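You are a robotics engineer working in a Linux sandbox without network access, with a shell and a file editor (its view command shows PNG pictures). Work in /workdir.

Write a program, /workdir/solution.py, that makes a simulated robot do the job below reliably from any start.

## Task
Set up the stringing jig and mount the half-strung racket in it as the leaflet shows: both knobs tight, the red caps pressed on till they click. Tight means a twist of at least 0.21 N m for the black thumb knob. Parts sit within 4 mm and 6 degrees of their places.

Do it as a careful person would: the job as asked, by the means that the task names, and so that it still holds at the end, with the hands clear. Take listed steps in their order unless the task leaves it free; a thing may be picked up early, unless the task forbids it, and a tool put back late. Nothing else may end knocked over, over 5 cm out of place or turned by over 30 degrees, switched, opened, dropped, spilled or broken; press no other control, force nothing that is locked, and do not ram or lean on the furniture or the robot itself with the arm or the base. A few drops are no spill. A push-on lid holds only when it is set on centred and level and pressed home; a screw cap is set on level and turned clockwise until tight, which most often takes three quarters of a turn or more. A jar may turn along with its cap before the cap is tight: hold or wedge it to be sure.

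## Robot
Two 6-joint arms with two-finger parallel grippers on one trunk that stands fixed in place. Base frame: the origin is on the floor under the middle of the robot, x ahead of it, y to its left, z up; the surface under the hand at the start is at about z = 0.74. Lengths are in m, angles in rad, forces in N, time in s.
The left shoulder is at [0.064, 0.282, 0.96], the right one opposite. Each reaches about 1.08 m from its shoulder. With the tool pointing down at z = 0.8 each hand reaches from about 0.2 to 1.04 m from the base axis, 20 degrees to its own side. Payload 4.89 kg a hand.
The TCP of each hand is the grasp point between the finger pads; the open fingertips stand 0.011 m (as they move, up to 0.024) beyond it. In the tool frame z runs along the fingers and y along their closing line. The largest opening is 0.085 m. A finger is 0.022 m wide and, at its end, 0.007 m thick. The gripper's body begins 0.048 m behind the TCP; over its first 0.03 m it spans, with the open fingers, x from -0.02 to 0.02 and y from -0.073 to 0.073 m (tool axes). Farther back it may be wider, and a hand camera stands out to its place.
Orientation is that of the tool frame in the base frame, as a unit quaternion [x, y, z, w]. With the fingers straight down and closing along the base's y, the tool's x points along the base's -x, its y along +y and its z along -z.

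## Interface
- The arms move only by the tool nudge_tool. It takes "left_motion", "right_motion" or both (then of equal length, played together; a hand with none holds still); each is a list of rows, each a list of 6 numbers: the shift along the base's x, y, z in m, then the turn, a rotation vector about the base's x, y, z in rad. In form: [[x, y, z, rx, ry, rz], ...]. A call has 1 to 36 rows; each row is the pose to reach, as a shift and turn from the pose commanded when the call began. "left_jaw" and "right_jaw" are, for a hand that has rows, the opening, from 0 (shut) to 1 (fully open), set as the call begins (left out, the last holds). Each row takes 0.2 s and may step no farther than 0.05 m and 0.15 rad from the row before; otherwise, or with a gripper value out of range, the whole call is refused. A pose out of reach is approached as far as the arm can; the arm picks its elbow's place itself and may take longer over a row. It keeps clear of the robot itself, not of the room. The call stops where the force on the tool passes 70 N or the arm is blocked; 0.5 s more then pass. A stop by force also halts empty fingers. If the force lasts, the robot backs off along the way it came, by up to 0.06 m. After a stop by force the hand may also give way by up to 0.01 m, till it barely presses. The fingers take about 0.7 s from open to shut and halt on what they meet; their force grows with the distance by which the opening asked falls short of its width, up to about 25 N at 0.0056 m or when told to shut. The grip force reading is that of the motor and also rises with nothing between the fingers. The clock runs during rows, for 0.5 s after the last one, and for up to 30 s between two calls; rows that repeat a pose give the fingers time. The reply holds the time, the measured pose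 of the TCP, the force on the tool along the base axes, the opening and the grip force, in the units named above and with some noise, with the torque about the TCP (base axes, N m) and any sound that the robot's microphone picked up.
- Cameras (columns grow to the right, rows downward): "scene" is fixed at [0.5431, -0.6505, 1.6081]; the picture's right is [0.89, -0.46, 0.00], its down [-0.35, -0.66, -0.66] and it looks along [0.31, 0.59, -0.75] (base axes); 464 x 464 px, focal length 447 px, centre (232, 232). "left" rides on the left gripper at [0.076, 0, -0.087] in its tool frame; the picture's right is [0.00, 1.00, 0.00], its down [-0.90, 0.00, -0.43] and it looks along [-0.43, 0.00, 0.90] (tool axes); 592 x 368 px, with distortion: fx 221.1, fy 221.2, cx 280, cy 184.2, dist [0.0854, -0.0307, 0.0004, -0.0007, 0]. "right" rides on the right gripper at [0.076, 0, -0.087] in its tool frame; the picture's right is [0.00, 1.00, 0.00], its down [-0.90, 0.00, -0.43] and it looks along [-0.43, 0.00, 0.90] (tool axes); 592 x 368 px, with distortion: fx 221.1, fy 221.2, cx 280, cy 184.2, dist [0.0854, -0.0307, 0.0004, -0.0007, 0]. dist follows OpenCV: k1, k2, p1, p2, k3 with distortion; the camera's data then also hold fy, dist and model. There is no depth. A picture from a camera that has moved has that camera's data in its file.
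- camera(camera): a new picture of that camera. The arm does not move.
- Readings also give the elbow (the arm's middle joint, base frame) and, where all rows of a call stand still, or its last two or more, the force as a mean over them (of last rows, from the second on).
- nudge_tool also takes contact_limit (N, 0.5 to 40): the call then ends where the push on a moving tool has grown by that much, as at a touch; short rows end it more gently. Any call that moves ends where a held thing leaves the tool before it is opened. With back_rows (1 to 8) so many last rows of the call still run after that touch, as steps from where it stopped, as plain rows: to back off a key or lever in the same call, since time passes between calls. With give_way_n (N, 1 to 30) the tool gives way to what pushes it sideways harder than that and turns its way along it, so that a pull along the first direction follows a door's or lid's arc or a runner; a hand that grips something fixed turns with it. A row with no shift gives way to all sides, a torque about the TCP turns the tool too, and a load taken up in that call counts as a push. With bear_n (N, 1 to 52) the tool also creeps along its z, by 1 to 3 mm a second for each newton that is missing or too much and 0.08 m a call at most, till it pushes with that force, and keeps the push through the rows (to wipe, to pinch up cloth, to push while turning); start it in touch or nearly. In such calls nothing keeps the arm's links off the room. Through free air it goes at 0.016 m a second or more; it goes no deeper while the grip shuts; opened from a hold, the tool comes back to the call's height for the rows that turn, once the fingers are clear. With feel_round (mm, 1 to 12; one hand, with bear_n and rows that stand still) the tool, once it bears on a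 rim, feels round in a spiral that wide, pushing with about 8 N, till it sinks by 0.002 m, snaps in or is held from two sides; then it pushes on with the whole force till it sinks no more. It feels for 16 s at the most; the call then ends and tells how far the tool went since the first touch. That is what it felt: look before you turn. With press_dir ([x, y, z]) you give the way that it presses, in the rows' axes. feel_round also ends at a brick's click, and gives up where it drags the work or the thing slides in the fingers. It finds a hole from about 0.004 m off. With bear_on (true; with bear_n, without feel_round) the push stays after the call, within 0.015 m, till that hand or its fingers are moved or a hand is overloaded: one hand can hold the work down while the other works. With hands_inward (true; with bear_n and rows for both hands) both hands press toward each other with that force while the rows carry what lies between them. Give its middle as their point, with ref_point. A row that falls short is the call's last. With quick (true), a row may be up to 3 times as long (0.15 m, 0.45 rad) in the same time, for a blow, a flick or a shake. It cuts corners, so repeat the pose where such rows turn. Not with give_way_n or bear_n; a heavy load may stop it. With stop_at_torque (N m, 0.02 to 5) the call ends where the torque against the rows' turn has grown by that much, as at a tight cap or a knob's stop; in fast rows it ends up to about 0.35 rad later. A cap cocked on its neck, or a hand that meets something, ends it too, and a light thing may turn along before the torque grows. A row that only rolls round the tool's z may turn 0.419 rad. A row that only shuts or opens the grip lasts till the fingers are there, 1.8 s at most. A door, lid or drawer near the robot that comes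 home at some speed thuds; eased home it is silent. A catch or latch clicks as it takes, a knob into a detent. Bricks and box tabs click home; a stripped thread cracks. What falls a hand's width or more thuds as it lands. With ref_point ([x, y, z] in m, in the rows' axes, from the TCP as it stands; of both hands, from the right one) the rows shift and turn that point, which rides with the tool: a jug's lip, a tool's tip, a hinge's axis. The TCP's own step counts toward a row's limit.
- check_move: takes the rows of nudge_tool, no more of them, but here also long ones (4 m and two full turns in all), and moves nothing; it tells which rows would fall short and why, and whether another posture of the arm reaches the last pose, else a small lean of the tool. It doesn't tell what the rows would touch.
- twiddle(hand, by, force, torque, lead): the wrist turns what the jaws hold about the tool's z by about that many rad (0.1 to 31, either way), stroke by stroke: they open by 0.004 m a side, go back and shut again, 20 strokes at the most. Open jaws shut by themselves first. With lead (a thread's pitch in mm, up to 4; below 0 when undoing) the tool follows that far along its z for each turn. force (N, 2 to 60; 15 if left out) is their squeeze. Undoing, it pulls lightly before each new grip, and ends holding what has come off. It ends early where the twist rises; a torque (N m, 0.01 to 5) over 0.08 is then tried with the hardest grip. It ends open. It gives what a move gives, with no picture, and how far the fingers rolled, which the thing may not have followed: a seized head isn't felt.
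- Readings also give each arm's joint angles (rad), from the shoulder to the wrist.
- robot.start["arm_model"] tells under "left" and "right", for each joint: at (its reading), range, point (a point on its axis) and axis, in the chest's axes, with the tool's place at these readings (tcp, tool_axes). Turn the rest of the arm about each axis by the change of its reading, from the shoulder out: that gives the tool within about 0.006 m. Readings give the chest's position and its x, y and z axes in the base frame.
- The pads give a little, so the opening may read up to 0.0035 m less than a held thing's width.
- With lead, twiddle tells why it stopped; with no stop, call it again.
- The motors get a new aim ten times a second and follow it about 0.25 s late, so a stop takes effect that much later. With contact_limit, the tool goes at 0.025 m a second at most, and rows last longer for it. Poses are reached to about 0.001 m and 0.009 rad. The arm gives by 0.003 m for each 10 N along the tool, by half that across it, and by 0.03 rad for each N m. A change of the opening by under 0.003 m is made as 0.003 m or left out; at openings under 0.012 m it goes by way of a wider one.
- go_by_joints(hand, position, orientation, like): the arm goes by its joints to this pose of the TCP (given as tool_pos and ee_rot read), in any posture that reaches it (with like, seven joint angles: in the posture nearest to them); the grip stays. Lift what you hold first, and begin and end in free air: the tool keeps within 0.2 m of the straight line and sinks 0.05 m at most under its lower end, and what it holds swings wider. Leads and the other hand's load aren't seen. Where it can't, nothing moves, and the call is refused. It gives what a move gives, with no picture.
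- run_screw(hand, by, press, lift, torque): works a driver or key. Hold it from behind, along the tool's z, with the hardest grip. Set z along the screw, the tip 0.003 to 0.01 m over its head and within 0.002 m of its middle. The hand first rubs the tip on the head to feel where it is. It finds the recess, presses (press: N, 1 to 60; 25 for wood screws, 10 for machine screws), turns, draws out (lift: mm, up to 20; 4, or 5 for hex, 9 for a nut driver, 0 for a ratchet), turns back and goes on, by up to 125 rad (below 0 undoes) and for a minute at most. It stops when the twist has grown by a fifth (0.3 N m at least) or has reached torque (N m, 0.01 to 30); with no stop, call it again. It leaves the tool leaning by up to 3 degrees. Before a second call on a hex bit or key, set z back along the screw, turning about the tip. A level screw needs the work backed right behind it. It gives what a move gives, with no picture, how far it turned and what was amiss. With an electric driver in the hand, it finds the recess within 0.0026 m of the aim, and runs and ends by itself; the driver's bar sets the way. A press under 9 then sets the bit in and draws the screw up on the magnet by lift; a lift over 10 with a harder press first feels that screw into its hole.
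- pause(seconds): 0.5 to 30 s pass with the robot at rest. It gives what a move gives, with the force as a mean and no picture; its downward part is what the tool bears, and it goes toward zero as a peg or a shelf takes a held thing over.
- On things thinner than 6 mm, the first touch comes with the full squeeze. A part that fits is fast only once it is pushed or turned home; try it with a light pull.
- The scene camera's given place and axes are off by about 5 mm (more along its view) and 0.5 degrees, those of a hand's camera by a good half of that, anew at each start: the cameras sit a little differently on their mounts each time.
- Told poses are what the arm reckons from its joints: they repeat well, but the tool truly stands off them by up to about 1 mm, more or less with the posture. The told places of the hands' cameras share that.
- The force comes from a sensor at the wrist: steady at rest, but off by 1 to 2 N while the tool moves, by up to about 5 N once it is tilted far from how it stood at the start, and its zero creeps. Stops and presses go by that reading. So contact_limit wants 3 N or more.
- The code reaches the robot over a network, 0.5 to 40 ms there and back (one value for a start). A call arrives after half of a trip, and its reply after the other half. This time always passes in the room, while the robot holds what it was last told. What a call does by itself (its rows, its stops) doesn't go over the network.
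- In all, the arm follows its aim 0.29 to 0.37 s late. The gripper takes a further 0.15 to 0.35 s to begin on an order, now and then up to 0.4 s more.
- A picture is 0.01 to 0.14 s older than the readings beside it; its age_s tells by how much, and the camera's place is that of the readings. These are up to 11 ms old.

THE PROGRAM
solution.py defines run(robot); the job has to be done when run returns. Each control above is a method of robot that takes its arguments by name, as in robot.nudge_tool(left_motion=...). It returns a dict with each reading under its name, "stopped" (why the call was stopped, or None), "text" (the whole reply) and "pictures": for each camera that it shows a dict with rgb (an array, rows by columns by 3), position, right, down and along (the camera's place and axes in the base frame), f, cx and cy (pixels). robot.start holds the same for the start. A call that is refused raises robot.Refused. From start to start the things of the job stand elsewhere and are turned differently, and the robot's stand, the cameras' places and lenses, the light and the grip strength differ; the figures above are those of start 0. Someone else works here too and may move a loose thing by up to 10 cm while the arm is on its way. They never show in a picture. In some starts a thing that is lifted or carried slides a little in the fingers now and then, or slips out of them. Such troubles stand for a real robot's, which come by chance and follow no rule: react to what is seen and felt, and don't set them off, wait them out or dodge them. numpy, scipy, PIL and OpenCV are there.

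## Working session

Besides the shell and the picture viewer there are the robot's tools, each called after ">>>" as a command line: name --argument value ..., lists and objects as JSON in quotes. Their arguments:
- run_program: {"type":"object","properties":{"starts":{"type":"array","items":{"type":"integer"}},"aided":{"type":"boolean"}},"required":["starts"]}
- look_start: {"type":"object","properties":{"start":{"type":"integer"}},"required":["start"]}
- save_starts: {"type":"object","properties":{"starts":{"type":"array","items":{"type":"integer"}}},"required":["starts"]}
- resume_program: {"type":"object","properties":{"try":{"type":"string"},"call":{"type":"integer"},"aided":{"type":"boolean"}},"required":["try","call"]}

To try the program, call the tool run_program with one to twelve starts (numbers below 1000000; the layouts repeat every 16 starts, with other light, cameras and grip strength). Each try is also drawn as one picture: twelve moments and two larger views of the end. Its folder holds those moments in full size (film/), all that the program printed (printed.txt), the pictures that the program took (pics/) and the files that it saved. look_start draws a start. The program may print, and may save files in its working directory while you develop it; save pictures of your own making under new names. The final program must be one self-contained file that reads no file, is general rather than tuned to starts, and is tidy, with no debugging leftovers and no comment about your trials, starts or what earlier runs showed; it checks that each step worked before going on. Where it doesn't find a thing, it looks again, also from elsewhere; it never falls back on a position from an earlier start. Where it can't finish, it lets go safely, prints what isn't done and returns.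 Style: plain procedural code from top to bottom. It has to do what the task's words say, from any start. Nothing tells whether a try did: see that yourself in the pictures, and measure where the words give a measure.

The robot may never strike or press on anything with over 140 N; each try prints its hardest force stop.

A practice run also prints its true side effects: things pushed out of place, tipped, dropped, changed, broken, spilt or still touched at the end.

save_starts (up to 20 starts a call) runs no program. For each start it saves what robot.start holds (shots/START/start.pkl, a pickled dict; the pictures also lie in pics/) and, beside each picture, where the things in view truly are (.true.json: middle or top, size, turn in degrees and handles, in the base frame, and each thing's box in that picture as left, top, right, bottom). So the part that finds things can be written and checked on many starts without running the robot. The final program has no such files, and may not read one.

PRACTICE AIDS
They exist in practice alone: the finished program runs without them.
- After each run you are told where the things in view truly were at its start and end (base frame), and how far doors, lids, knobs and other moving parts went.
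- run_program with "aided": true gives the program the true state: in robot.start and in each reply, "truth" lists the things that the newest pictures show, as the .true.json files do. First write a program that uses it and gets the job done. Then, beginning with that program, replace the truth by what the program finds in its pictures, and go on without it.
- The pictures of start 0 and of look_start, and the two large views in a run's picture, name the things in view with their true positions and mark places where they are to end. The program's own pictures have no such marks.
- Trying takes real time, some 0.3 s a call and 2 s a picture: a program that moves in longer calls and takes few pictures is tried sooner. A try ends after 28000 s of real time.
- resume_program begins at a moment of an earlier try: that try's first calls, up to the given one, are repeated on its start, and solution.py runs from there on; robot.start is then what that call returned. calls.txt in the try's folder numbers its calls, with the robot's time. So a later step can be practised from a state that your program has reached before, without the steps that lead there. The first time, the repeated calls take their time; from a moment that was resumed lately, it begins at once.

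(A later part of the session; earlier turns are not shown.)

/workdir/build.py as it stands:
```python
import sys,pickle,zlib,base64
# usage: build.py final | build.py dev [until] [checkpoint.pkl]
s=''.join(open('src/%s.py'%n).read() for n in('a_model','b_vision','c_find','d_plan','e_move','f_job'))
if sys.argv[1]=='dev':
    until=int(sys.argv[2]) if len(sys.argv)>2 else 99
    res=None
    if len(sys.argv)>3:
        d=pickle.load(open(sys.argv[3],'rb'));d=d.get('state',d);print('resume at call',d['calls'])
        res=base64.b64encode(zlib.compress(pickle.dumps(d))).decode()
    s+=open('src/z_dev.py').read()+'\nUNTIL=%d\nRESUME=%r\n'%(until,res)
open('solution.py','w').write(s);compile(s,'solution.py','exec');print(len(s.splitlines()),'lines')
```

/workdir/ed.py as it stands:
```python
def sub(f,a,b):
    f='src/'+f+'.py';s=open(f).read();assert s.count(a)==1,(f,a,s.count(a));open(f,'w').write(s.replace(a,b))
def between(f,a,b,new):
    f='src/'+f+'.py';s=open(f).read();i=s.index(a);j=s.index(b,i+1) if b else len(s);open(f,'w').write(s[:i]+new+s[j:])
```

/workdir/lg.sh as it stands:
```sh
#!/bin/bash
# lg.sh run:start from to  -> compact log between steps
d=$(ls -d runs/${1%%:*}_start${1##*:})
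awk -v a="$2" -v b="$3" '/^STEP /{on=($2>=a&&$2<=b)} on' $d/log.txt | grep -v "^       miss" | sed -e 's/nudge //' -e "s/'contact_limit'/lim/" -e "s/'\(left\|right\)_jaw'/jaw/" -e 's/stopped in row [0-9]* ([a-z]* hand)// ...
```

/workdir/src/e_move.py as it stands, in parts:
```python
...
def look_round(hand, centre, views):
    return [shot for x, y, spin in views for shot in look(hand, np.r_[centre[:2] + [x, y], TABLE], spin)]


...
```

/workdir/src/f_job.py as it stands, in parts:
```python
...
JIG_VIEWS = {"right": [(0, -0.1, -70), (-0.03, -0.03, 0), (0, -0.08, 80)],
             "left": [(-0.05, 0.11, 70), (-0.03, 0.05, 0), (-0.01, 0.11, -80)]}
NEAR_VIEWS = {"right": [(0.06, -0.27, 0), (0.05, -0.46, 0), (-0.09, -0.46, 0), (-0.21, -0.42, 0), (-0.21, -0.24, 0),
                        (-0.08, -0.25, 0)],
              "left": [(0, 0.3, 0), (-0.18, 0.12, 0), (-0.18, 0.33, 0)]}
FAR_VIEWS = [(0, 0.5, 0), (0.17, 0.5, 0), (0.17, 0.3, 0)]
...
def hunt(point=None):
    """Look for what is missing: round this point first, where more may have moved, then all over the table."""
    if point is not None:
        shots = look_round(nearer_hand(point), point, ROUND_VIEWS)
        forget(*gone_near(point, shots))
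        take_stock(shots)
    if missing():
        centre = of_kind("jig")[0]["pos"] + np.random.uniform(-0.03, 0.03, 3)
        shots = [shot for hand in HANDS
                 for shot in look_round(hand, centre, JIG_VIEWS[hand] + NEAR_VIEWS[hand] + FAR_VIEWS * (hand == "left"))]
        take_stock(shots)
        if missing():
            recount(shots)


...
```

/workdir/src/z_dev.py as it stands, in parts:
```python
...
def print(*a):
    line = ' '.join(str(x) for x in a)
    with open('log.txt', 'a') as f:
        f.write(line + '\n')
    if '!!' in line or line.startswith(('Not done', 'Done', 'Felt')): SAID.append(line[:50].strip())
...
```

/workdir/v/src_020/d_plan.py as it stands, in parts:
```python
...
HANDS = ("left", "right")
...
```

>>> resume_program --try "020_start99" --call 244

```text
start 99: the program ran to its end; ended at 978 s after 150 calls; force stops 0; side effects: none; picture: runs/021_start99/film.png
truly, at the start (base frame, m): stringing jig base middle [0.858, -0.011, 0.793], turned -90.0 degrees; silver end post middle [0.768, -0.215, 0.78], turned -90.0 degrees; white clamp disc middle [0.958, 0.529, 0.754], turned -90.0 degrees; silver end post middle [0.846, -0.349, 0.772], turned -42.0 degrees; white clamp disc middle [0.93, 0.434, 0.754], turned 29.0 degrees; blue side post middle [0.712, -0.185, 0.787], turned 174.0 degrees; blue side post middle [0.708, -0.262, 0.787], turned -90.0 degrees; blue side post middle [0.631, -0.274, 0.787], turned 157.0 degrees; blue side post middle [0.708, -0.34, 0.787], turned -89.0 degrees; brass string clamp middle [0.651, -0.22, 0.777], turned -90.0 degrees; brass string clamp middle [0.612, -0.337, 0.774], turned -177.0 degrees; green shaft rest middle [0.781, -0.354, 0.776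], turned 17.0 degrees; purple string spool middle [0.873, 0.305, 0.761], turned -90.0 degrees; yellow setting awl middle [0.955, 0.305, 0.801], turned -90.0 degrees; half-strung racket middle [0.685, 0.19, 0.751], turned -7.0 degrees; black thumb knob middle [0.986, 0.368, 0.76], turned -122.0 degrees
truly, at the end (base frame, m): stringing jig base middle [0.857, -0.011, 0.793], turned -90.0 degrees; silver end post middle [0.857, 0.147, 0.788], turned -58.0 degrees; white clamp disc middle [0.958, 0.529, 0.754], turned -90.0 degrees; silver end post middle [0.857, -0.076, 0.788], turned -34.0 degrees; white clamp disc middle [0.93, 0.434, 0.754], turned 29.0 degrees; blue side post middle [0.95, 0.11, 0.795], turned -177.0 degrees; blue side post middle [0.948, -0.036, 0.795], turned -50.0 degrees; blue side post middle [0.766, -0.035, 0.795], turned 148.0 degrees; blue side post middle [0.765, 0.111, 0.795], turned -59.0 degrees; brass string clamp middle [0.88, 0.001, 0.785], turned -90.0 degrees; brass string clamp middle [0.835, 0.07, 0.785], turned -91.0 degrees; green shaft rest middle [0.857, -0.25, 0.784], turned 28.0 degrees; purple string spool middle [0.873, 0.305, 0.761], turned -90.0 degrees; yellow setting awl middle [0.955, 0.305, 0.801], turned -90.0 degrees; half-strung racket middle [0.856, -0.171, 0.816], turned 0.0 degrees; black thumb knob middle [0.986, 0.368, 0.76], turned -122.0 degrees
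!! HUNT clamp; !! HUNT clamp; !! HUNT clamp; Not done: disc, disc, knob, knob, cap, cap, cap, c 1528s
```

```bash
cd /workdir; ./lg.sh 021:99 8 9 190 | grep -v "snap\| {jaw: 1.0}" | head -120
```

```text
STEP 8 ('clamp', .022, -.035, .016) after call 245, 778s (moves 2, cam 0)
!! HUNT clamp None
 #246 t594 r n18 -> [ .4203 -.3603 1.0606] w.0224 F[0.8 0.5 0.2] 
 #265 t626 l n16 -> [.4201 .3599 1.0599] w.0853 F[ 1.1 -0.1 0.5] 
 after hunt {}
 #284 t687 r n12 -> [ .4199 -.3598 1.0598] w.0853 F[ 0.9 -0.4 0.1] 
 #285 t690 l n15 {jaw: 0.0} -> [ .7065 -.0816 .8979] w.0000 F[0.1 0.7 0.6] 
 #286 t692 l n6 -> [ .7075 -.0817 .8195] w.0000 F[0.5 0.4 1.1] 
 #287 t694 l n11 {lim: 3} -> [ .7079 -.0821 .809 ] w.0000 F[0.5 0.3 1.5] : TOUCH
 #288 t702 l n36 {'bear_n': 5} -> [ .7309 -.1485 .7764] w.0000 F[0.5 0.6 0.5] 
 #289 t705 l n8 -> [ .7314 -.1478 .8981] w.0000 F[-0.1 0.5 -0.2] 
!! HUNT clamp [ .7079 -.1437 .7575]
 #290 t709 l n17 -> [.4196 .3599 1.06 ] w.0000 F[0.6 0.6 0.3] 
 after hunt {}
 #299 t745 r n11 -> [ .4203 -.3599 1.0598] w.0853 F[ 0.9 -0.2 0.1] 
 #300 t749 l n15 {jaw: 0.0} -> [ .7078 -.0759 .8982] w.0000 F[0.2 0.7 0.1] 
 #301 t751 l n6 -> [ .7088 -.0758 .8212] w.0000 F[0.5 0.1 1. ] 
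 #302 t753 l n12 {lim: 3} -> [ .7087 -.0757 .8091] w.0000 F[0.6 0.1 1.1] : TOUCH
 #303 t761 l n36 {'bear_n': 5} -> [ .7281 -.1427 .782 ] w.0000 F[0.7 0.5 0.2] 
 #304 t763 l n8 -> [ .7281 -.1427 .8984] w.0000 F[0.7 0.2 0.1] 
!! HUNT clamp [ .7046 -.1434 .759 ]
 #305 t768 l n16 -> [.4201 .3598 1.0592] w.0000 F[ 1.3 -0.2 0.2] 
 after hunt {}
PICK clamp at [ .693 -.0991 .7499] lean 96 by right tilt -105 cost 8.4 to [ .7464 -.2031 .7617]
 #316 t819 r n15 {jaw: .447} -> [ .6815 -.1022 .9036] w.0384 F[ 0.9 -0.5 0.3] 
 shown clamp 0.70 views 1.0 lean 98.5 
 shown clamp 0.70 views 1.0 lean 98.5 
 #318 t822 r n6 -> [ .6826 -.1045 .8044] w.0384 F[ 0.9 -0.3 0.4] 
 shown clamp 0.61 views 0.9 lean 98.6 
 shown clamp 0.61 views 0.9 lean 98.6 
 #320 t824 r n3 -> [ .6807 -.1023 .8033] w.0384 F[ 0.6 -0.5 0.7] 
 #321 t826 r n9 {lim: 5} -> [ .6816 -.1029 .7698] w.0384 F[ 0.8 -0.2 0.7] 
 #322 t828 r n4 {jaw: 0.0} -> [ .6816 -.1028 .7699] w.0300 F[0.6 0.1 1. ] 
 picked score 0.43 
 carry 52 52 44 32 32 32 31 31 31 31 31 via [ .7082 -.1294 .8009]
 #323 t833 r n14 -> [ .7265 -.2377 .8001] w.0300 F[ 1.3 -0.1 -0.7] 
 load moved [0. 0. 0.1] mm [ 0. 0. -0.] deg like 0.53 
 #325 t834 r n4 -> [ .7262 -.2389 .7851] w.0300 F[ 0.9 -0.2 -0.7] 
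 load moved [ 0.1 0.1 -0.3] mm [ 0.1 0.1 -0.1] deg like 0.47 
 #327 t836 r n4 -> [ .7264 -.238 .7856] w.0300 F[ 0.6 -0.7 -0.8] 
 #328 t838 r n9 {lim: 3} -> [ .7266 -.238 .7786] w.0300 F[0.8 0.2 0.5] : TOUCH
 #329 t840 r n4 {jaw: .447} -> [ .7265 -.2381 .7786] w.0384 F[0.9 0. 0.4] 
 #330 t842 r n8 -> [ .7264 -.2379 .9032] w.0384 F[ 0.9 -0.3 0. ] 
 shown clamp 0.67 views 1.0 lean 97.0 
 shown clamp 0.67 views 1.0 lean 97.0 
 placed 
PICK clamp at [ .7322 -.2276 .7582] lean 97 by right tilt 55 cost 4.4 to [ .744 -.216 .748]
 #332 t848 r n17 {jaw: .447} -> [ .7201 -.2489 .9117] w.0384 F[ 0.4 0.8 -0.8] 
 #333 t852 r n13 {jaw: .447} -> [ .7165 -.2548 .9169] w.0384 F[ 0.2 1.9 -1.7] 
 shown clamp 0.73 views 1.0 lean 97.0 
 shown clamp 0.73 views 1.0 lean 97.0 
 #335 t854 r n6 -> [ .7177 -.2561 .8102] w.0384 F[ 0.8 1.7 -2. ] 
 shown clamp 0.66 views 1.0 lean 97.0 
 shown clamp 0.66 views 1.0 lean 97.0 
 #337 t856 r n3 -> [ .7176 -.2561 .8104] w.0384 F[ 0.4 1.9 -1.7] 
 #338 t859 r n10 {lim: 5} -> [ .7179 -.2563 .7746] w.0384 F[-0.1 1.9 -1.2] 
 #339 t861 r n4 {jaw: 0.0} -> [ .7179 -.2563 .7746] w.0300 F[-0.5 2.1 -1.5] 
 picked score 0.44 
 carry 32 32 31 29 27 26 25 24 21 19 18 18 18 18 17 19 25 25 25 25 26 26 26 via [ .7464 -.2195 .8113]
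 #340 t868 r n23 -> [ .7555 -.1949 .8319] w.0300 F[ 0.5 1.9 -3.1] 
 #341 t870 r n7 -> [ .7231 -.216 .8239] w.0300 F[ 0.4 2.7 -2.7] 
 load moved [0.4 0.1 1.3] mm [-0. -1.2 0.1] deg like 0.72 
 #343 t872 r n4 -> [ .7249 -.2155 .8162] w.0300 F[ 0.7 2.1 -2.4] 
 load moved [0.1 0.2 0.4] mm [-0. -0.5 0.1] deg like 0.71 
 #345 t874 r n4 -> [ .7249 -.2165 .8156] w.0300 F[ 0.7 2.1 -2.9] 
 #346 t876 r n8 {lim: 3} -> [ .7244 -.2163 .8081] w.0300 F[ 0.4 2.3 -0.7] : TOUCH
 #347 t878 r n4 {jaw: .447} -> [ .7244 -.2163 .8082] w.0384 F[ 0. 2.4 -1.4] 
 #348 t880 r n7 -> [ .7246 -.2164 .9178] w.0384 F[ 0.2 2.2 -1.8] 
 shown clamp 0.62 views 0.8 lean 0.0 
 shown clamp 0.62 views 0.8 lean 0.0 
 placed 
PICK clamp at [ .7431 -.2161 .777 ] lean 0 by right tilt 8 cost 0.3 to ('clamp', .022, -.035, .016)
 #350 t884 r n13 {jaw: .447} -> [ .7423 -.2162 .9037] w.0384 F[0.6 0.4 0.2] 
 shown clamp 0.66 views 1.0 lean 0.0 
 shown clamp 0.66 views 1.0 lean 0.0 
 #352 t886 r n5 -> [ .7438 -.2163 .842 ] w.0384 F[0.6 0.1 0.7] 
 shown clamp 0.55 views 1.0 lean 0.0 
 shown clamp 0.55 views 1.0 lean 0.0 
 #354 t888 r n3 -> [ .7437 -.2163 .842 ] w.0384 F[ 0.4 -0.1 0.5] 
 #355 t891 r n10 {lim: 5} -> [ .7433 -.2156 .8053] w.0384 F[0.4 0. 0.5] 
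 #356 t893 r n4 {jaw: 0.0} -> [ .7434 -.2156 .8055] w.0300 F[0.9 0. 0.8] 
 picked score 0.58 
 carry 25 25 25 25 25 33 47 63 79 87 87 71 55 51 51 40 via [ .7691 -.1426 .8304]
 #357 t898 r n18 -> [.8754 .0001 .8366] w.0300 F[ 0.7 0.1 -1. ] 
 load moved [1. 0.2 3.1] mm [-0.1 0.8 -0. ] deg like 0.65 
 jig moved [1.8 0.7] mm at [.8563 .0356 0.74 ] yaw 0.28
 #359 t900 r n4 -> [.8776 .0008 .8309] w.0300 F[ 0.6 0.6 -0.9] 
 load moved [0.1 0.2 0.1] mm [-0.1 0.2 -0.1] deg like 0.69 
 jig moved [-0.2 0.2] mm at [.8561 .0358 0.74 ] yaw 0.28
 #361 t903 r n4 -> [.8775 .0007 .8306] w.0300 F[ 0.3 0.2 -1. ] 
 #362 t906 r n10 {lim: 4} -> [.8773 .0006 .8183] w.0300 F[ 0.3 0.6 -0.8] 
 #363 t907 r n3 {lim: 6} -> [.8772 .0008 .8162] w.0300 F[0.7 0.3 0.7] : TOUCH
 left to go -0.6 
 #364 t909 r n4 {jaw: .447} -> [.8772 .0008 .8162] w.0384 F[1. 0.3 0.1] 
 #365 t911 r n6 -> [.8773 .001 .9036] w.0384 F[ 0.7 0.5 -0.9] 
 shown clamp 0.56 views 0.9 lean 0.3 
 placed 
STEP 9 ('racket', 0, 0, .076) after call 366, 1422s (moves 412, cam 66)
PICK racket at [.6783 .1897 .7505] lean 91 by right tilt 90 cost 0.2 to ('racket', 0, 0, .076)
 #369 t918 r n15 {jaw: .182} -> [.6731 .1548 .8986] w.0160 F[0.8 0.2 0. ] 
 #371 t920 r n6 -> [.6733 .1553 .805 ] w.0160 F[0.3 0. 0.1] 
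 #373 t922 r n3 -> [.673 .1542 .8055] w.0160 F[0.8 0. 0.1] 
 #374 t924 r n9 {lim: 5} -> [.6729 .154 .7706] w.0160 F[ 0.5 -0.3 0.6] 
 #375 t926 r n4 {jaw: 0.0} -> [.6729 .154 .7707] w.0071 F[0. 0.2 0.6] 
 picked score 0.64 
 carry 114 114 114 114 115 116 124 125 125 125 125 125 125 125 125 125 124 124 124 124 123 123 123 via [.7443 .0619 .8967]
 #376 t936 r n29 -> [ .8573 -.2076 .8956] w.0071 F[ 0.4 0.4 -0.8] 
 load moved [ 0.4 0.7 -0.2] mm [ 0. -0. -0.2] deg like 0.46 
 jig moved [-1. -0.8] mm at [.8551 .035 0.74 ] yaw 0.16
 #378 t938 r n5 -> [ .8564 -.2081 .872 ] w.0071 F[ 0.3 0.2 -0.4] 
 load moved [-0.2 0.2 -0.8] mm [ 0. -0.2 -0. ] deg like 0.47 
 jig moved [0.2 0. ] mm at [.8553 .035 0.74 ] yaw 0.18
 #380 t940 r n4 -> [ .8563 -.2079 .8727] w.0071 F[ 0.8 0. -0.5] 
 #381 t943 r n10 {lim: 4} -> [ .8562 -.2079 .8602] w.0071 F[ 0.4 -0.4 -0.6] 
 #382 t946 r n11 {lim: 6} -> [ .8564 -.2086 .8353] w.0071 F[ 0.1 -0.1 0.4] : TOUCH
 left to go -0.3 
 #383 t948 r n4 {jaw: .182} -> [ .8564 -.2086 .8353] w.0160 F[0.5 0.1 0.1] 
 #384 t950 r n5 -> [ .8568 -.2085 .8982] w.0160 F[ 0.5 0. -0.3] 
 #385 t954 r n18 -> [ .4203 -.3599 1.0597] w.0160 F[ 1. 0.3 -0.1] 
 jig moved [1.5 0. ] mm at [.8567 .035 0.74 ] yaw -0.24
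```

```bash
cd /workdir && for d in runs/01[4-9]_* runs/020_*; do awk -v d=$d '/^PICK/{h=0;p=$0} /!! HUNT/{h=1} /NOT PICKED/{if(!h) print d, substr(p,1,110)}' $d/log.txt 2>/dev/null; done | sed -e 's/  */ /g' | head -30; python build.py dev && cp -r src v/src_022; awk 'length>120' src/[a-f]_*.py
```

```text
runs/016_start65 PICK spool at [0.9986 0.3552 0.7547] lean 11 by left tilt 22 cost 0.7 to ('spool', -0.062, 0.172, 0.016)
runs/016_start67 PICK cap at [0.7768 0.1788 0.7648] lean 0 by left tilt -8 cost 2.6 to ('cap', -0.0921, -0.0713, 0.081)
runs/016_start67 PICK cap at [0.7761 0.1795 0.7648] lean 0 by left tilt -15 cost 3.2 to ('cap', -0.0921, -0.0713, 0.081)
runs/016_start72 PICK cap at [ 0.7655 -0.1414 0.7489] lean 0 by right tilt -22 cost 1.1 to ('cap', -0.0921, -0.0713, 0.081)
runs/018_start49 PICK knob at [0.7052 0.3965 0.7666] lean 90 by left tilt -45 cost 2.5 to [0.9052 0.2982 0.7473]
runs/019_start85 PICK cap at [ 0.6228 -0.3586 0.7538] lean 21 by left tilt 8 cost 0.6 to ('cap', -0.0921, 0.075, 0.081)
runs/019_start87 PICK cap at [0.8557 0.5635 0.7569] lean 18 by left tilt 45 cost 2.1 to ('cap', -0.0921, -0.0713, 0.081)
2069 lines
                 for shot in look_round(hand, centre, JIG_VIEWS[hand] + NEAR_VIEWS[hand] + FAR_VIEWS * (hand == "left"))]
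```

```bash
cd /workdir && python - <<'EOF'
from ed import *
sub('f_job','''        shots = [shot for hand in HANDS
                 for shot in look_round(hand, centre, JIG_VIEWS[hand] + NEAR_VIEWS[hand] + FAR_VIEWS * (hand == "left"))]
''','''        shots = [shot for hand in HANDS for shot in look_round(
            hand, centre, JIG_VIEWS[hand] + NEAR_VIEWS[hand] + FAR_VIEWS * (hand == "left"))]
''')
EOF
python build.py dev && cp src/* v/src_022/ 2>/dev/null
```

```text
2069 lines
```

>>> run_program --starts '[105,106,110,111,114,120]'

```text
start 105: the program ran to its end; ended at 1478 s after 523 calls; force stops 0; side effects: none; picture: runs/022_start105/film.png
truly, at the start (base frame, m): stringing jig base middle [0.858, -0.01, 0.793], turned -90.0 degrees; silver end post middle [0.768, -0.215, 0.78], turned -90.0 degrees; white clamp disc middle [0.997, 0.544, 0.752], turned -168.0 degrees; silver end post middle [0.865, -0.349, 0.772], turned -132.0 degrees; white clamp disc middle [0.898, 0.462, 0.754], turned -84.0 degrees; blue side post middle [0.708, -0.206, 0.787], turned -90.0 degrees; blue side post middle [0.708, -0.262, 0.787], turned -90.0 degrees; blue side post middle [0.708, -0.318, 0.787], turned -90.0 degrees; blue side post middle [0.708, -0.374, 0.787], turned -90.0 degrees; brass string clamp middle [0.651, -0.22, 0.777], turned -90.0 degrees; brass string clamp middle [0.651, -0.3, 0.777], turned -90.0 degrees; green shaft rest middle [0.828, -0.381, 0.753], turned -105.0 degrees; purple string spool middle [0.873, 0.305, 0.761], turned -90.0 degrees; yellow setting awl middle [0.955, 0.305, 0.801], turned -90.0 degrees; half-strung racket middle [0.685, 0.19, 0.751], turned -7.0 degrees; black thumb knob middle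 [0.986, 0.368, 0.76], turned 64.0 degrees
truly, at the end (base frame, m): stringing jig base middle [0.858, -0.011, 0.793], turned -90.0 degrees; silver end post middle [0.858, 0.147, 0.788], turned -55.0 degrees; white clamp disc middle [0.858, 0.147, 0.827], turned 141.0 degrees; silver end post middle [0.858, -0.075, 0.788], turned -161.0 degrees; white clamp disc middle [0.858, -0.075, 0.827], turned 166.0 degrees; blue side post middle [0.95, 0.111, 0.795], turned -67.0 degrees; blue side post middle [0.767, -0.035, 0.795], turned -70.0 degrees; blue side post middle [0.766, 0.111, 0.795], turned -93.0 degrees; blue side post middle [0.949, -0.035, 0.795], turned -90.0 degrees; brass string clamp middle [0.836, 0.071, 0.785], turned -90.0 degrees; brass string clamp middle [0.88, 0.001, 0.785], turned -90.0 degrees; green shaft rest middle [0.858, -0.249, 0.784], turned -111.0 degrees; purple string spool middle [0.796, 0.208, 0.769], turned -129.0 degrees; yellow setting awl middle [0.921, 0.208, 0.809], turned -100.0 degrees; half-strung racket middle [0.858, -0.171, 0.816], turned 0.0 degrees; black thumb knob middle [0.858, 0.147, 0.845], turned 5.0 degrees
!! HUNT side post; !! NOT PLACED side post; Done: every part is in its place. 3480s

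start 106: the program ran to its end; ended at 1760 s after 601 calls; force stops 0; side effects: none; picture: runs/022_start106/film.png
truly, at the start (base frame, m): stringing jig base middle [0.858, -0.011, 0.793], turned -90.0 degrees; silver end post middle [0.768, -0.215, 0.78], turned -90.0 degrees; white clamp disc middle [0.956, 0.549, 0.754], turned -88.0 degrees; silver end post middle [0.768, -0.29, 0.78], turned -90.0 degrees; white clamp disc middle [0.919, 0.433, 0.754], turned -88.0 degrees; blue side post middle [0.696, -0.24, 0.787], turned 2.0 degrees; blue side post middle [0.71, -0.318, 0.787], turned -76.0 degrees; blue side post middle [0.767, -0.44, 0.754], turned -178.0 degrees; blue side post middle [0.708, -0.374, 0.787], turned -90.0 degrees; brass string clamp middle [0.63, -0.2, 0.777], turned -151.0 degrees; brass string clamp middle [0.644, -0.312, 0.777], turned -3.0 degrees; green shaft rest middle [0.87, -0.371, 0.768], turned 154.0 degrees; purple string spool middle [0.873, 0.305, 0.761], turned -90.0 degrees; yellow setting awl middle [0.955, 0.305, 0.801], turned -90.0 degrees; half-strung racket middle [0.685, 0.19, 0.751], turned -7.0 degrees; black thumb knob middle [1.012, 0.368, 0.756], turned 95.0 degrees
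truly, at the end (base frame, m): stringing jig base middle [0.858, -0.011, 0.793], turned -90.0 degrees; silver end post middle [0.858, 0.146, 0.788], turned -80.0 degrees; white clamp disc middle [0.858, 0.147, 0.827], turned -58.0 degrees; silver end post middle [0.858, -0.075, 0.788], turned -57.0 degrees; white clamp disc middle [0.858, -0.075, 0.827], turned 180.0 degrees; blue side post middle [0.951, 0.111, 0.795], turned 31.0 degrees; blue side post middle [0.766, 0.111, 0.795], turned -46.0 degrees; blue side post middle [0.767, -0.035, 0.795], turned -108.0 degrees; blue side post middle [0.949, -0.035, 0.795], turned -90.0 degrees; brass string clamp middle [0.836, 0.071, 0.785], turned -90.0 degrees; brass string clamp middle [0.88, 0.001, 0.785], turned -90.0 degrees; green shaft rest middle [0.857, -0.25, 0.784], turned 164.0 degrees; purple string spool middle [0.796, 0.208, 0.769], turned -130.0 degrees; yellow setting awl middle [0.921, 0.207, 0.809], turned -95.0 degrees; half-strung racket middle [0.858, -0.172, 0.816], turned 0.0 degrees; black thumb knob middle [0.858, 0.147, 0.845], turned -173.0 degrees
!! HUNT end post; !! NOT PLACED end post; !! HUNT end post; !! NOT PLACED end post; !! HUNT disc; !! NOT PICKED disc; !! HUNT knob; !! NOT PLACED knob; !! HUNT knob; !! NOT PLACED knob; Done: every part is in its place. 3820s

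start 110: the program ran to its end; ended at 1416 s after 484 calls; force stops 0; side effects: none; picture: runs/022_start110/film.png
truly, at the start (base frame, m): stringing jig base middle [0.858, -0.061, 0.793], turned -90.0 degrees; silver end post middle [0.768, -0.265, 0.78], turned -90.0 degrees; white clamp disc middle [0.961, 0.509, 0.753], turned 101.0 degrees; silver end post middle [0.854, -0.388, 0.772], turned 54.0 degrees; white clamp disc middle [0.991, 0.382, 0.754], turned -21.0 degrees; blue side post middle [0.713, -0.247, 0.787], turned -176.0 degrees; blue side post middle [0.708, -0.312, 0.787], turned -90.0 degrees; blue side post middle [0.708, -0.368, 0.787], turned -90.0 degrees; blue side post middle [0.716, -0.49, 0.754], turned 180.0 degrees; brass string clamp middle [0.63, -0.254, 0.777], turned -169.0 degrees; brass string clamp middle [0.629, -0.37, 0.777], turned -83.0 degrees; green shaft rest middle [0.768, -0.372, 0.776], turned 88.0 degrees; purple string spool middle [0.891, 0.272, 0.761], turned -84.0 degrees; yellow setting awl middle [0.955, 0.255, 0.801], turned -90.0 degrees; half-strung racket middle [0.685, 0.14, 0.751], turned -7.0 degrees; black thumb knob middle [1.019, 0.319, 0.756], turned -87.0 degrees
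truly, at the end (base frame, m): stringing jig base middle [0.858, -0.061, 0.793], turned -90.0 degrees; silver end post middle [0.858, 0.097, 0.788], turned -61.0 degrees; white clamp disc middle [0.858, 0.097, 0.827], turned 6.0 degrees; silver end post middle [0.858, -0.126, 0.788], turned 74.0 degrees; white clamp disc middle [0.858, -0.125, 0.827], turned -108.0 degrees; blue side post middle [0.95, 0.061, 0.795], turned -176.0 degrees; blue side post middle [0.949, -0.085, 0.795], turned -31.0 degrees; blue side post middle [0.766, 0.061, 0.795], turned -50.0 degrees; blue side post middle [0.767, -0.085, 0.795], turned 8.0 degrees; brass string clamp middle [0.836, 0.021, 0.785], turned -90.0 degrees; brass string clamp middle [0.88, -0.049, 0.785], turned -90.0 degrees; green shaft rest middle [0.858, -0.299, 0.784], turned 98.0 degrees; purple string spool middle [0.796, 0.158, 0.769], turned -124.0 degrees; yellow setting awl middle [0.921, 0.158, 0.809], turned -100.0 degrees; half-strung racket middle [0.859, -0.222, 0.816], turned 0.0 degrees; black thumb knob middle [0.858, 0.097, 0.845], turned -145.0 degrees
Done: every part is in its place. 3282s

start 111: the program ran to its end; ended at 1411 s after 479 calls; force stops 0; side effects: none; picture: runs/022_start111/film.png
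truly, at the start (base frame, m): stringing jig base middle [0.858, -0.011, 0.793], turned -90.0 degrees; silver end post middle [0.76, -0.361, 0.78], turned -87.0 degrees; white clamp disc middle [0.922, 0.548, 0.754], turned -59.0 degrees; silver end post middle [0.768, -0.291, 0.78], turned -92.0 degrees; white clamp disc middle [0.958, 0.453, 0.754], turned -90.0 degrees; blue side post middle [0.711, -0.205, 0.787], turned -92.0 degrees; blue side post middle [0.709, -0.26, 0.787], turned -92.0 degrees; blue side post middle [0.699, -0.328, 0.787], turned -3.0 degrees; blue side post middle [0.705, -0.372, 0.787], turned -92.0 degrees; brass string clamp middle [0.653, -0.216, 0.777], turned -92.0 degrees; brass string clamp middle [0.65, -0.296, 0.777], turned -92.0 degrees; green shaft rest middle [0.847, -0.305, 0.768], turned -152.0 degrees; purple string spool middle [0.873, 0.305, 0.761], turned -90.0 degrees; yellow setting awl middle [0.955, 0.305, 0.801], turned -90.0 degrees; half-strung racket middle [0.685, 0.19, 0.751], turned -7.0 degrees; black thumb knob middle [1.016, 0.391, 0.756], turned 97.0 degrees
truly, at the end (base frame, m): stringing jig base middle [0.858, -0.011, 0.793], turned -90.0 degrees; silver end post middle [0.858, -0.076, 0.788], turned -66.0 degrees; white clamp disc middle [0.858, 0.147, 0.827], turned -29.0 degrees; silver end post middle [0.858, 0.147, 0.788], turned -12.0 degrees; white clamp disc middle [0.858, -0.075, 0.827], turned 166.0 degrees; blue side post middle [0.951, 0.11, 0.795], turned -12.0 degrees; blue side post middle [0.949, -0.035, 0.795], turned -42.0 degrees; blue side post middle [0.766, 0.111, 0.795], turned 87.0 degrees; blue side post middle [0.767, -0.035, 0.795], turned -61.0 degrees; brass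 string clamp middle [0.836, 0.071, 0.785], turned -90.0 degrees; brass string clamp middle [0.88, 0.001, 0.785], turned -90.0 degrees; green shaft rest middle [0.858, -0.25, 0.784], turned -152.0 degrees; purple string spool middle [0.796, 0.208, 0.769], turned -130.0 degrees; yellow setting awl middle [0.921, 0.208, 0.809], turned -100.0 degrees; half-strung racket middle [0.858, -0.172, 0.816], turned 0.0 degrees; black thumb knob middle [0.858, 0.147, 0.845], turned 72.0 degrees
!! HUNT knob; !! NOT PLACED knob; Done: every part is in its place. 3260s

start 114: the program ran to its end; ended at 1447 s after 497 calls; force stops 0; side effects: none; picture: runs/022_start114/film.png
truly, at the start (base frame, m): stringing jig base middle [0.858, -0.01, 0.793], turned -90.0 degrees; silver end post middle [0.768, -0.215, 0.78], turned -90.0 degrees; white clamp disc middle [0.958, 0.529, 0.754], turned -90.0 degrees; silver end post middle [0.861, -0.313, 0.772], turned 59.0 degrees; white clamp disc middle [0.958, 0.453, 0.754], turned -90.0 degrees; blue side post middle [0.708, -0.206, 0.787], turned -90.0 degrees; blue side post middle [0.708, -0.262, 0.787], turned -90.0 degrees; blue side post middle [0.708, -0.318, 0.787], turned -90.0 degrees; blue side post middle [0.711, -0.364, 0.787], turned 101.0 degrees; brass string clamp middle [0.651, -0.22, 0.777], turned -90.0 degrees; brass string clamp middle [0.651, -0.3, 0.777], turned -90.0 degrees; green shaft rest middle [0.768, -0.365, 0.776], turned -90.0 degrees; purple string spool middle [0.891, 0.315, 0.761], turned 96.0 degrees; yellow setting awl middle [0.955, 0.305, 0.801], turned -90.0 degrees; half-strung racket middle [0.685, 0.19, 0.751], turned -7.0 degrees; black thumb knob middle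 [0.955, 0.377, 0.76], turned 180.0 degrees
truly, at the end (base frame, m): stringing jig base middle [0.858, -0.011, 0.793], turned -90.0 degrees; silver end post middle [0.857, 0.147, 0.788], turned -58.0 degrees; white clamp disc middle [0.858, 0.147, 0.827], turned -79.0 degrees; silver end post middle [0.857, -0.075, 0.788], turned 69.0 degrees; white clamp disc middle [0.857, -0.075, 0.827], turned 131.0 degrees; blue side post middle [0.95, 0.111, 0.795], turned -69.0 degrees; blue side post middle [0.948, -0.035, 0.795], turned 6.0 degrees; blue side post middle [0.765, 0.111, 0.795], turned -9.0 degrees; blue side post middle [0.767, -0.035, 0.795], turned 131.0 degrees; brass string clamp middle [0.88, 0.001, 0.785], turned -90.0 degrees; brass string clamp middle [0.836, 0.071, 0.785], turned -90.0 degrees; green shaft rest middle [0.857, -0.249, 0.784], turned 159.0 degrees; purple string spool middle [0.796, 0.208, 0.769], turned 67.0 degrees; yellow setting awl middle [0.92, 0.208, 0.809], turned -99.0 degrees; half-strung racket middle [0.858, -0.171, 0.816], turned 0.0 degrees; black thumb knob middle [0.858, 0.147, 0.845], turned 96.0 degrees
!! HUNT shaft rest; !! NOT PICKED shaft rest; Done: every part is in its place. 3333s

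start 120: the program ran to its end; ended at 2057 s after 707 calls; force stops 0; side effects: none; picture: runs/022_start120/film.png
truly, at the start (base frame, m): stringing jig base middle [0.858, -0.01, 0.793], turned -90.0 degrees; silver end post middle [0.768, -0.215, 0.78], turned -90.0 degrees; white clamp disc middle [0.97, 0.536, 0.754], turned -87.0 degrees; silver end post middle [0.845, -0.331, 0.772], turned 33.0 degrees; white clamp disc middle [0.973, 0.46, 0.754], turned -87.0 degrees; blue side post middle [0.708, -0.206, 0.787], turned -90.0 degrees; blue side post middle [0.708, -0.262, 0.787], turned -90.0 degrees; blue side post middle [0.708, -0.318, 0.787], turned -90.0 degrees; blue side post middle [0.708, -0.374, 0.787], turned -90.0 degrees; brass string clamp middle [0.614, -0.208, 0.774], turned 170.0 degrees; brass string clamp middle [0.651, -0.3, 0.777], turned -90.0 degrees; green shaft rest middle [0.785, -0.362, 0.776], turned -84.0 degrees; purple string spool middle [0.895, 0.309, 0.761], turned -87.0 degrees; yellow setting awl middle [0.977, 0.312, 0.801], turned -87.0 degrees; half-strung racket middle [0.685, 0.19, 0.751], turned -7.0 degrees; black thumb knob middle [0.997, 0.396, 0.76], turned -70.0 degrees
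truly, at the end (base frame, m): stringing jig base middle [0.858, -0.01, 0.793], turned -90.0 degrees; silver end post middle [0.858, 0.147, 0.788], turned -57.0 degrees; white clamp disc middle [0.858, 0.147, 0.827], turned -77.0 degrees; silver end post middle [0.858, -0.075, 0.788], turned 43.0 degrees; white clamp disc middle [0.858, -0.075, 0.827], turned 166.0 degrees; blue side post middle [0.951, 0.111, 0.795], turned -60.0 degrees; blue side post middle [0.766, 0.111, 0.795], turned -120.0 degrees; blue side post middle [0.767, -0.035, 0.795], turned 122.0 degrees; blue side post middle [0.949, -0.035, 0.795], turned -90.0 degrees; brass string clamp middle [0.879, 0.001, 0.785], turned -90.0 degrees; brass string clamp middle [0.836, 0.071, 0.785], turned -90.0 degrees; green shaft rest middle [0.858, -0.249, 0.784], turned -88.0 degrees; purple string spool middle [0.797, 0.208, 0.769], turned -127.0 degrees; yellow setting awl middle [0.92, 0.208, 0.809], turned -98.0 degrees; half-strung racket middle [0.859, -0.171, 0.816], turned 0.0 degrees; black thumb knob middle [0.858, 0.147, 0.845], turned -81.0 degrees
left to go -7.2 !! NOT SUNK side post; !! HUNT side post; !! NOT PLACED side post; !! HUNT; !! NOT PLACED side post; !! HUNT; !! NOT PLACED side post; !! HUNT; !! NOT PLACED side post; left to go 18.1 !! NOT SUNK side post; left to go 15.0 !! NOT SUNK side post; left to go 15.1 !! NOT SUNK side post; !! HUNT side post; !! NOT PLACED side post; !! HUNT side post; !! HUNT shaft rest; !! NOT PICKED shaft rest; Done: every part is in its place. 4596s
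```

```bash
cd /workdir; ls runs/022_start105/film | tail -5; python - <<'EOF'
import cv2
im=cv2.imread('/workdir/runs/022_start105/film.png');print(im.shape)
EOF
awk '/^STEP /{s=$2} /!!/{print s": "$0}' runs/022_start120/log.txt | sed 's/  */ /g' | cut -c1-120
```

```text
07_539s.png
08_824s.png
09_1185s.png
10_1318s.png
11_1478s.png
(1000, 1280, 3)
5: left to go -7.2 !! NOT SUNK side post
5: !! HUNT side post [ 0.766 -0.0346 0.8023]
5: !! NOT PLACED side post 
5: !! HUNT None
5: !! NOT PLACED side post 
5: !! HUNT None
5: !! NOT PLACED side post 
5: !! HUNT None
5: !! NOT PLACED side post 
5: left to go 18.1 !! NOT SUNK side post
5: left to go 15.0 !! NOT SUNK side post
5: left to go 15.1 !! NOT SUNK side post
5: !! HUNT side post [ 0.7593 -0.0319 0.7983]
5: !! NOT PLACED side post 
5: !! HUNT side post [0.7157 0.0268 0.7537]
6: !! HUNT shaft rest [ 0.7852 -0.3618 0.7762]
6: !! NOT PICKED shaft rest score 0.68 
```

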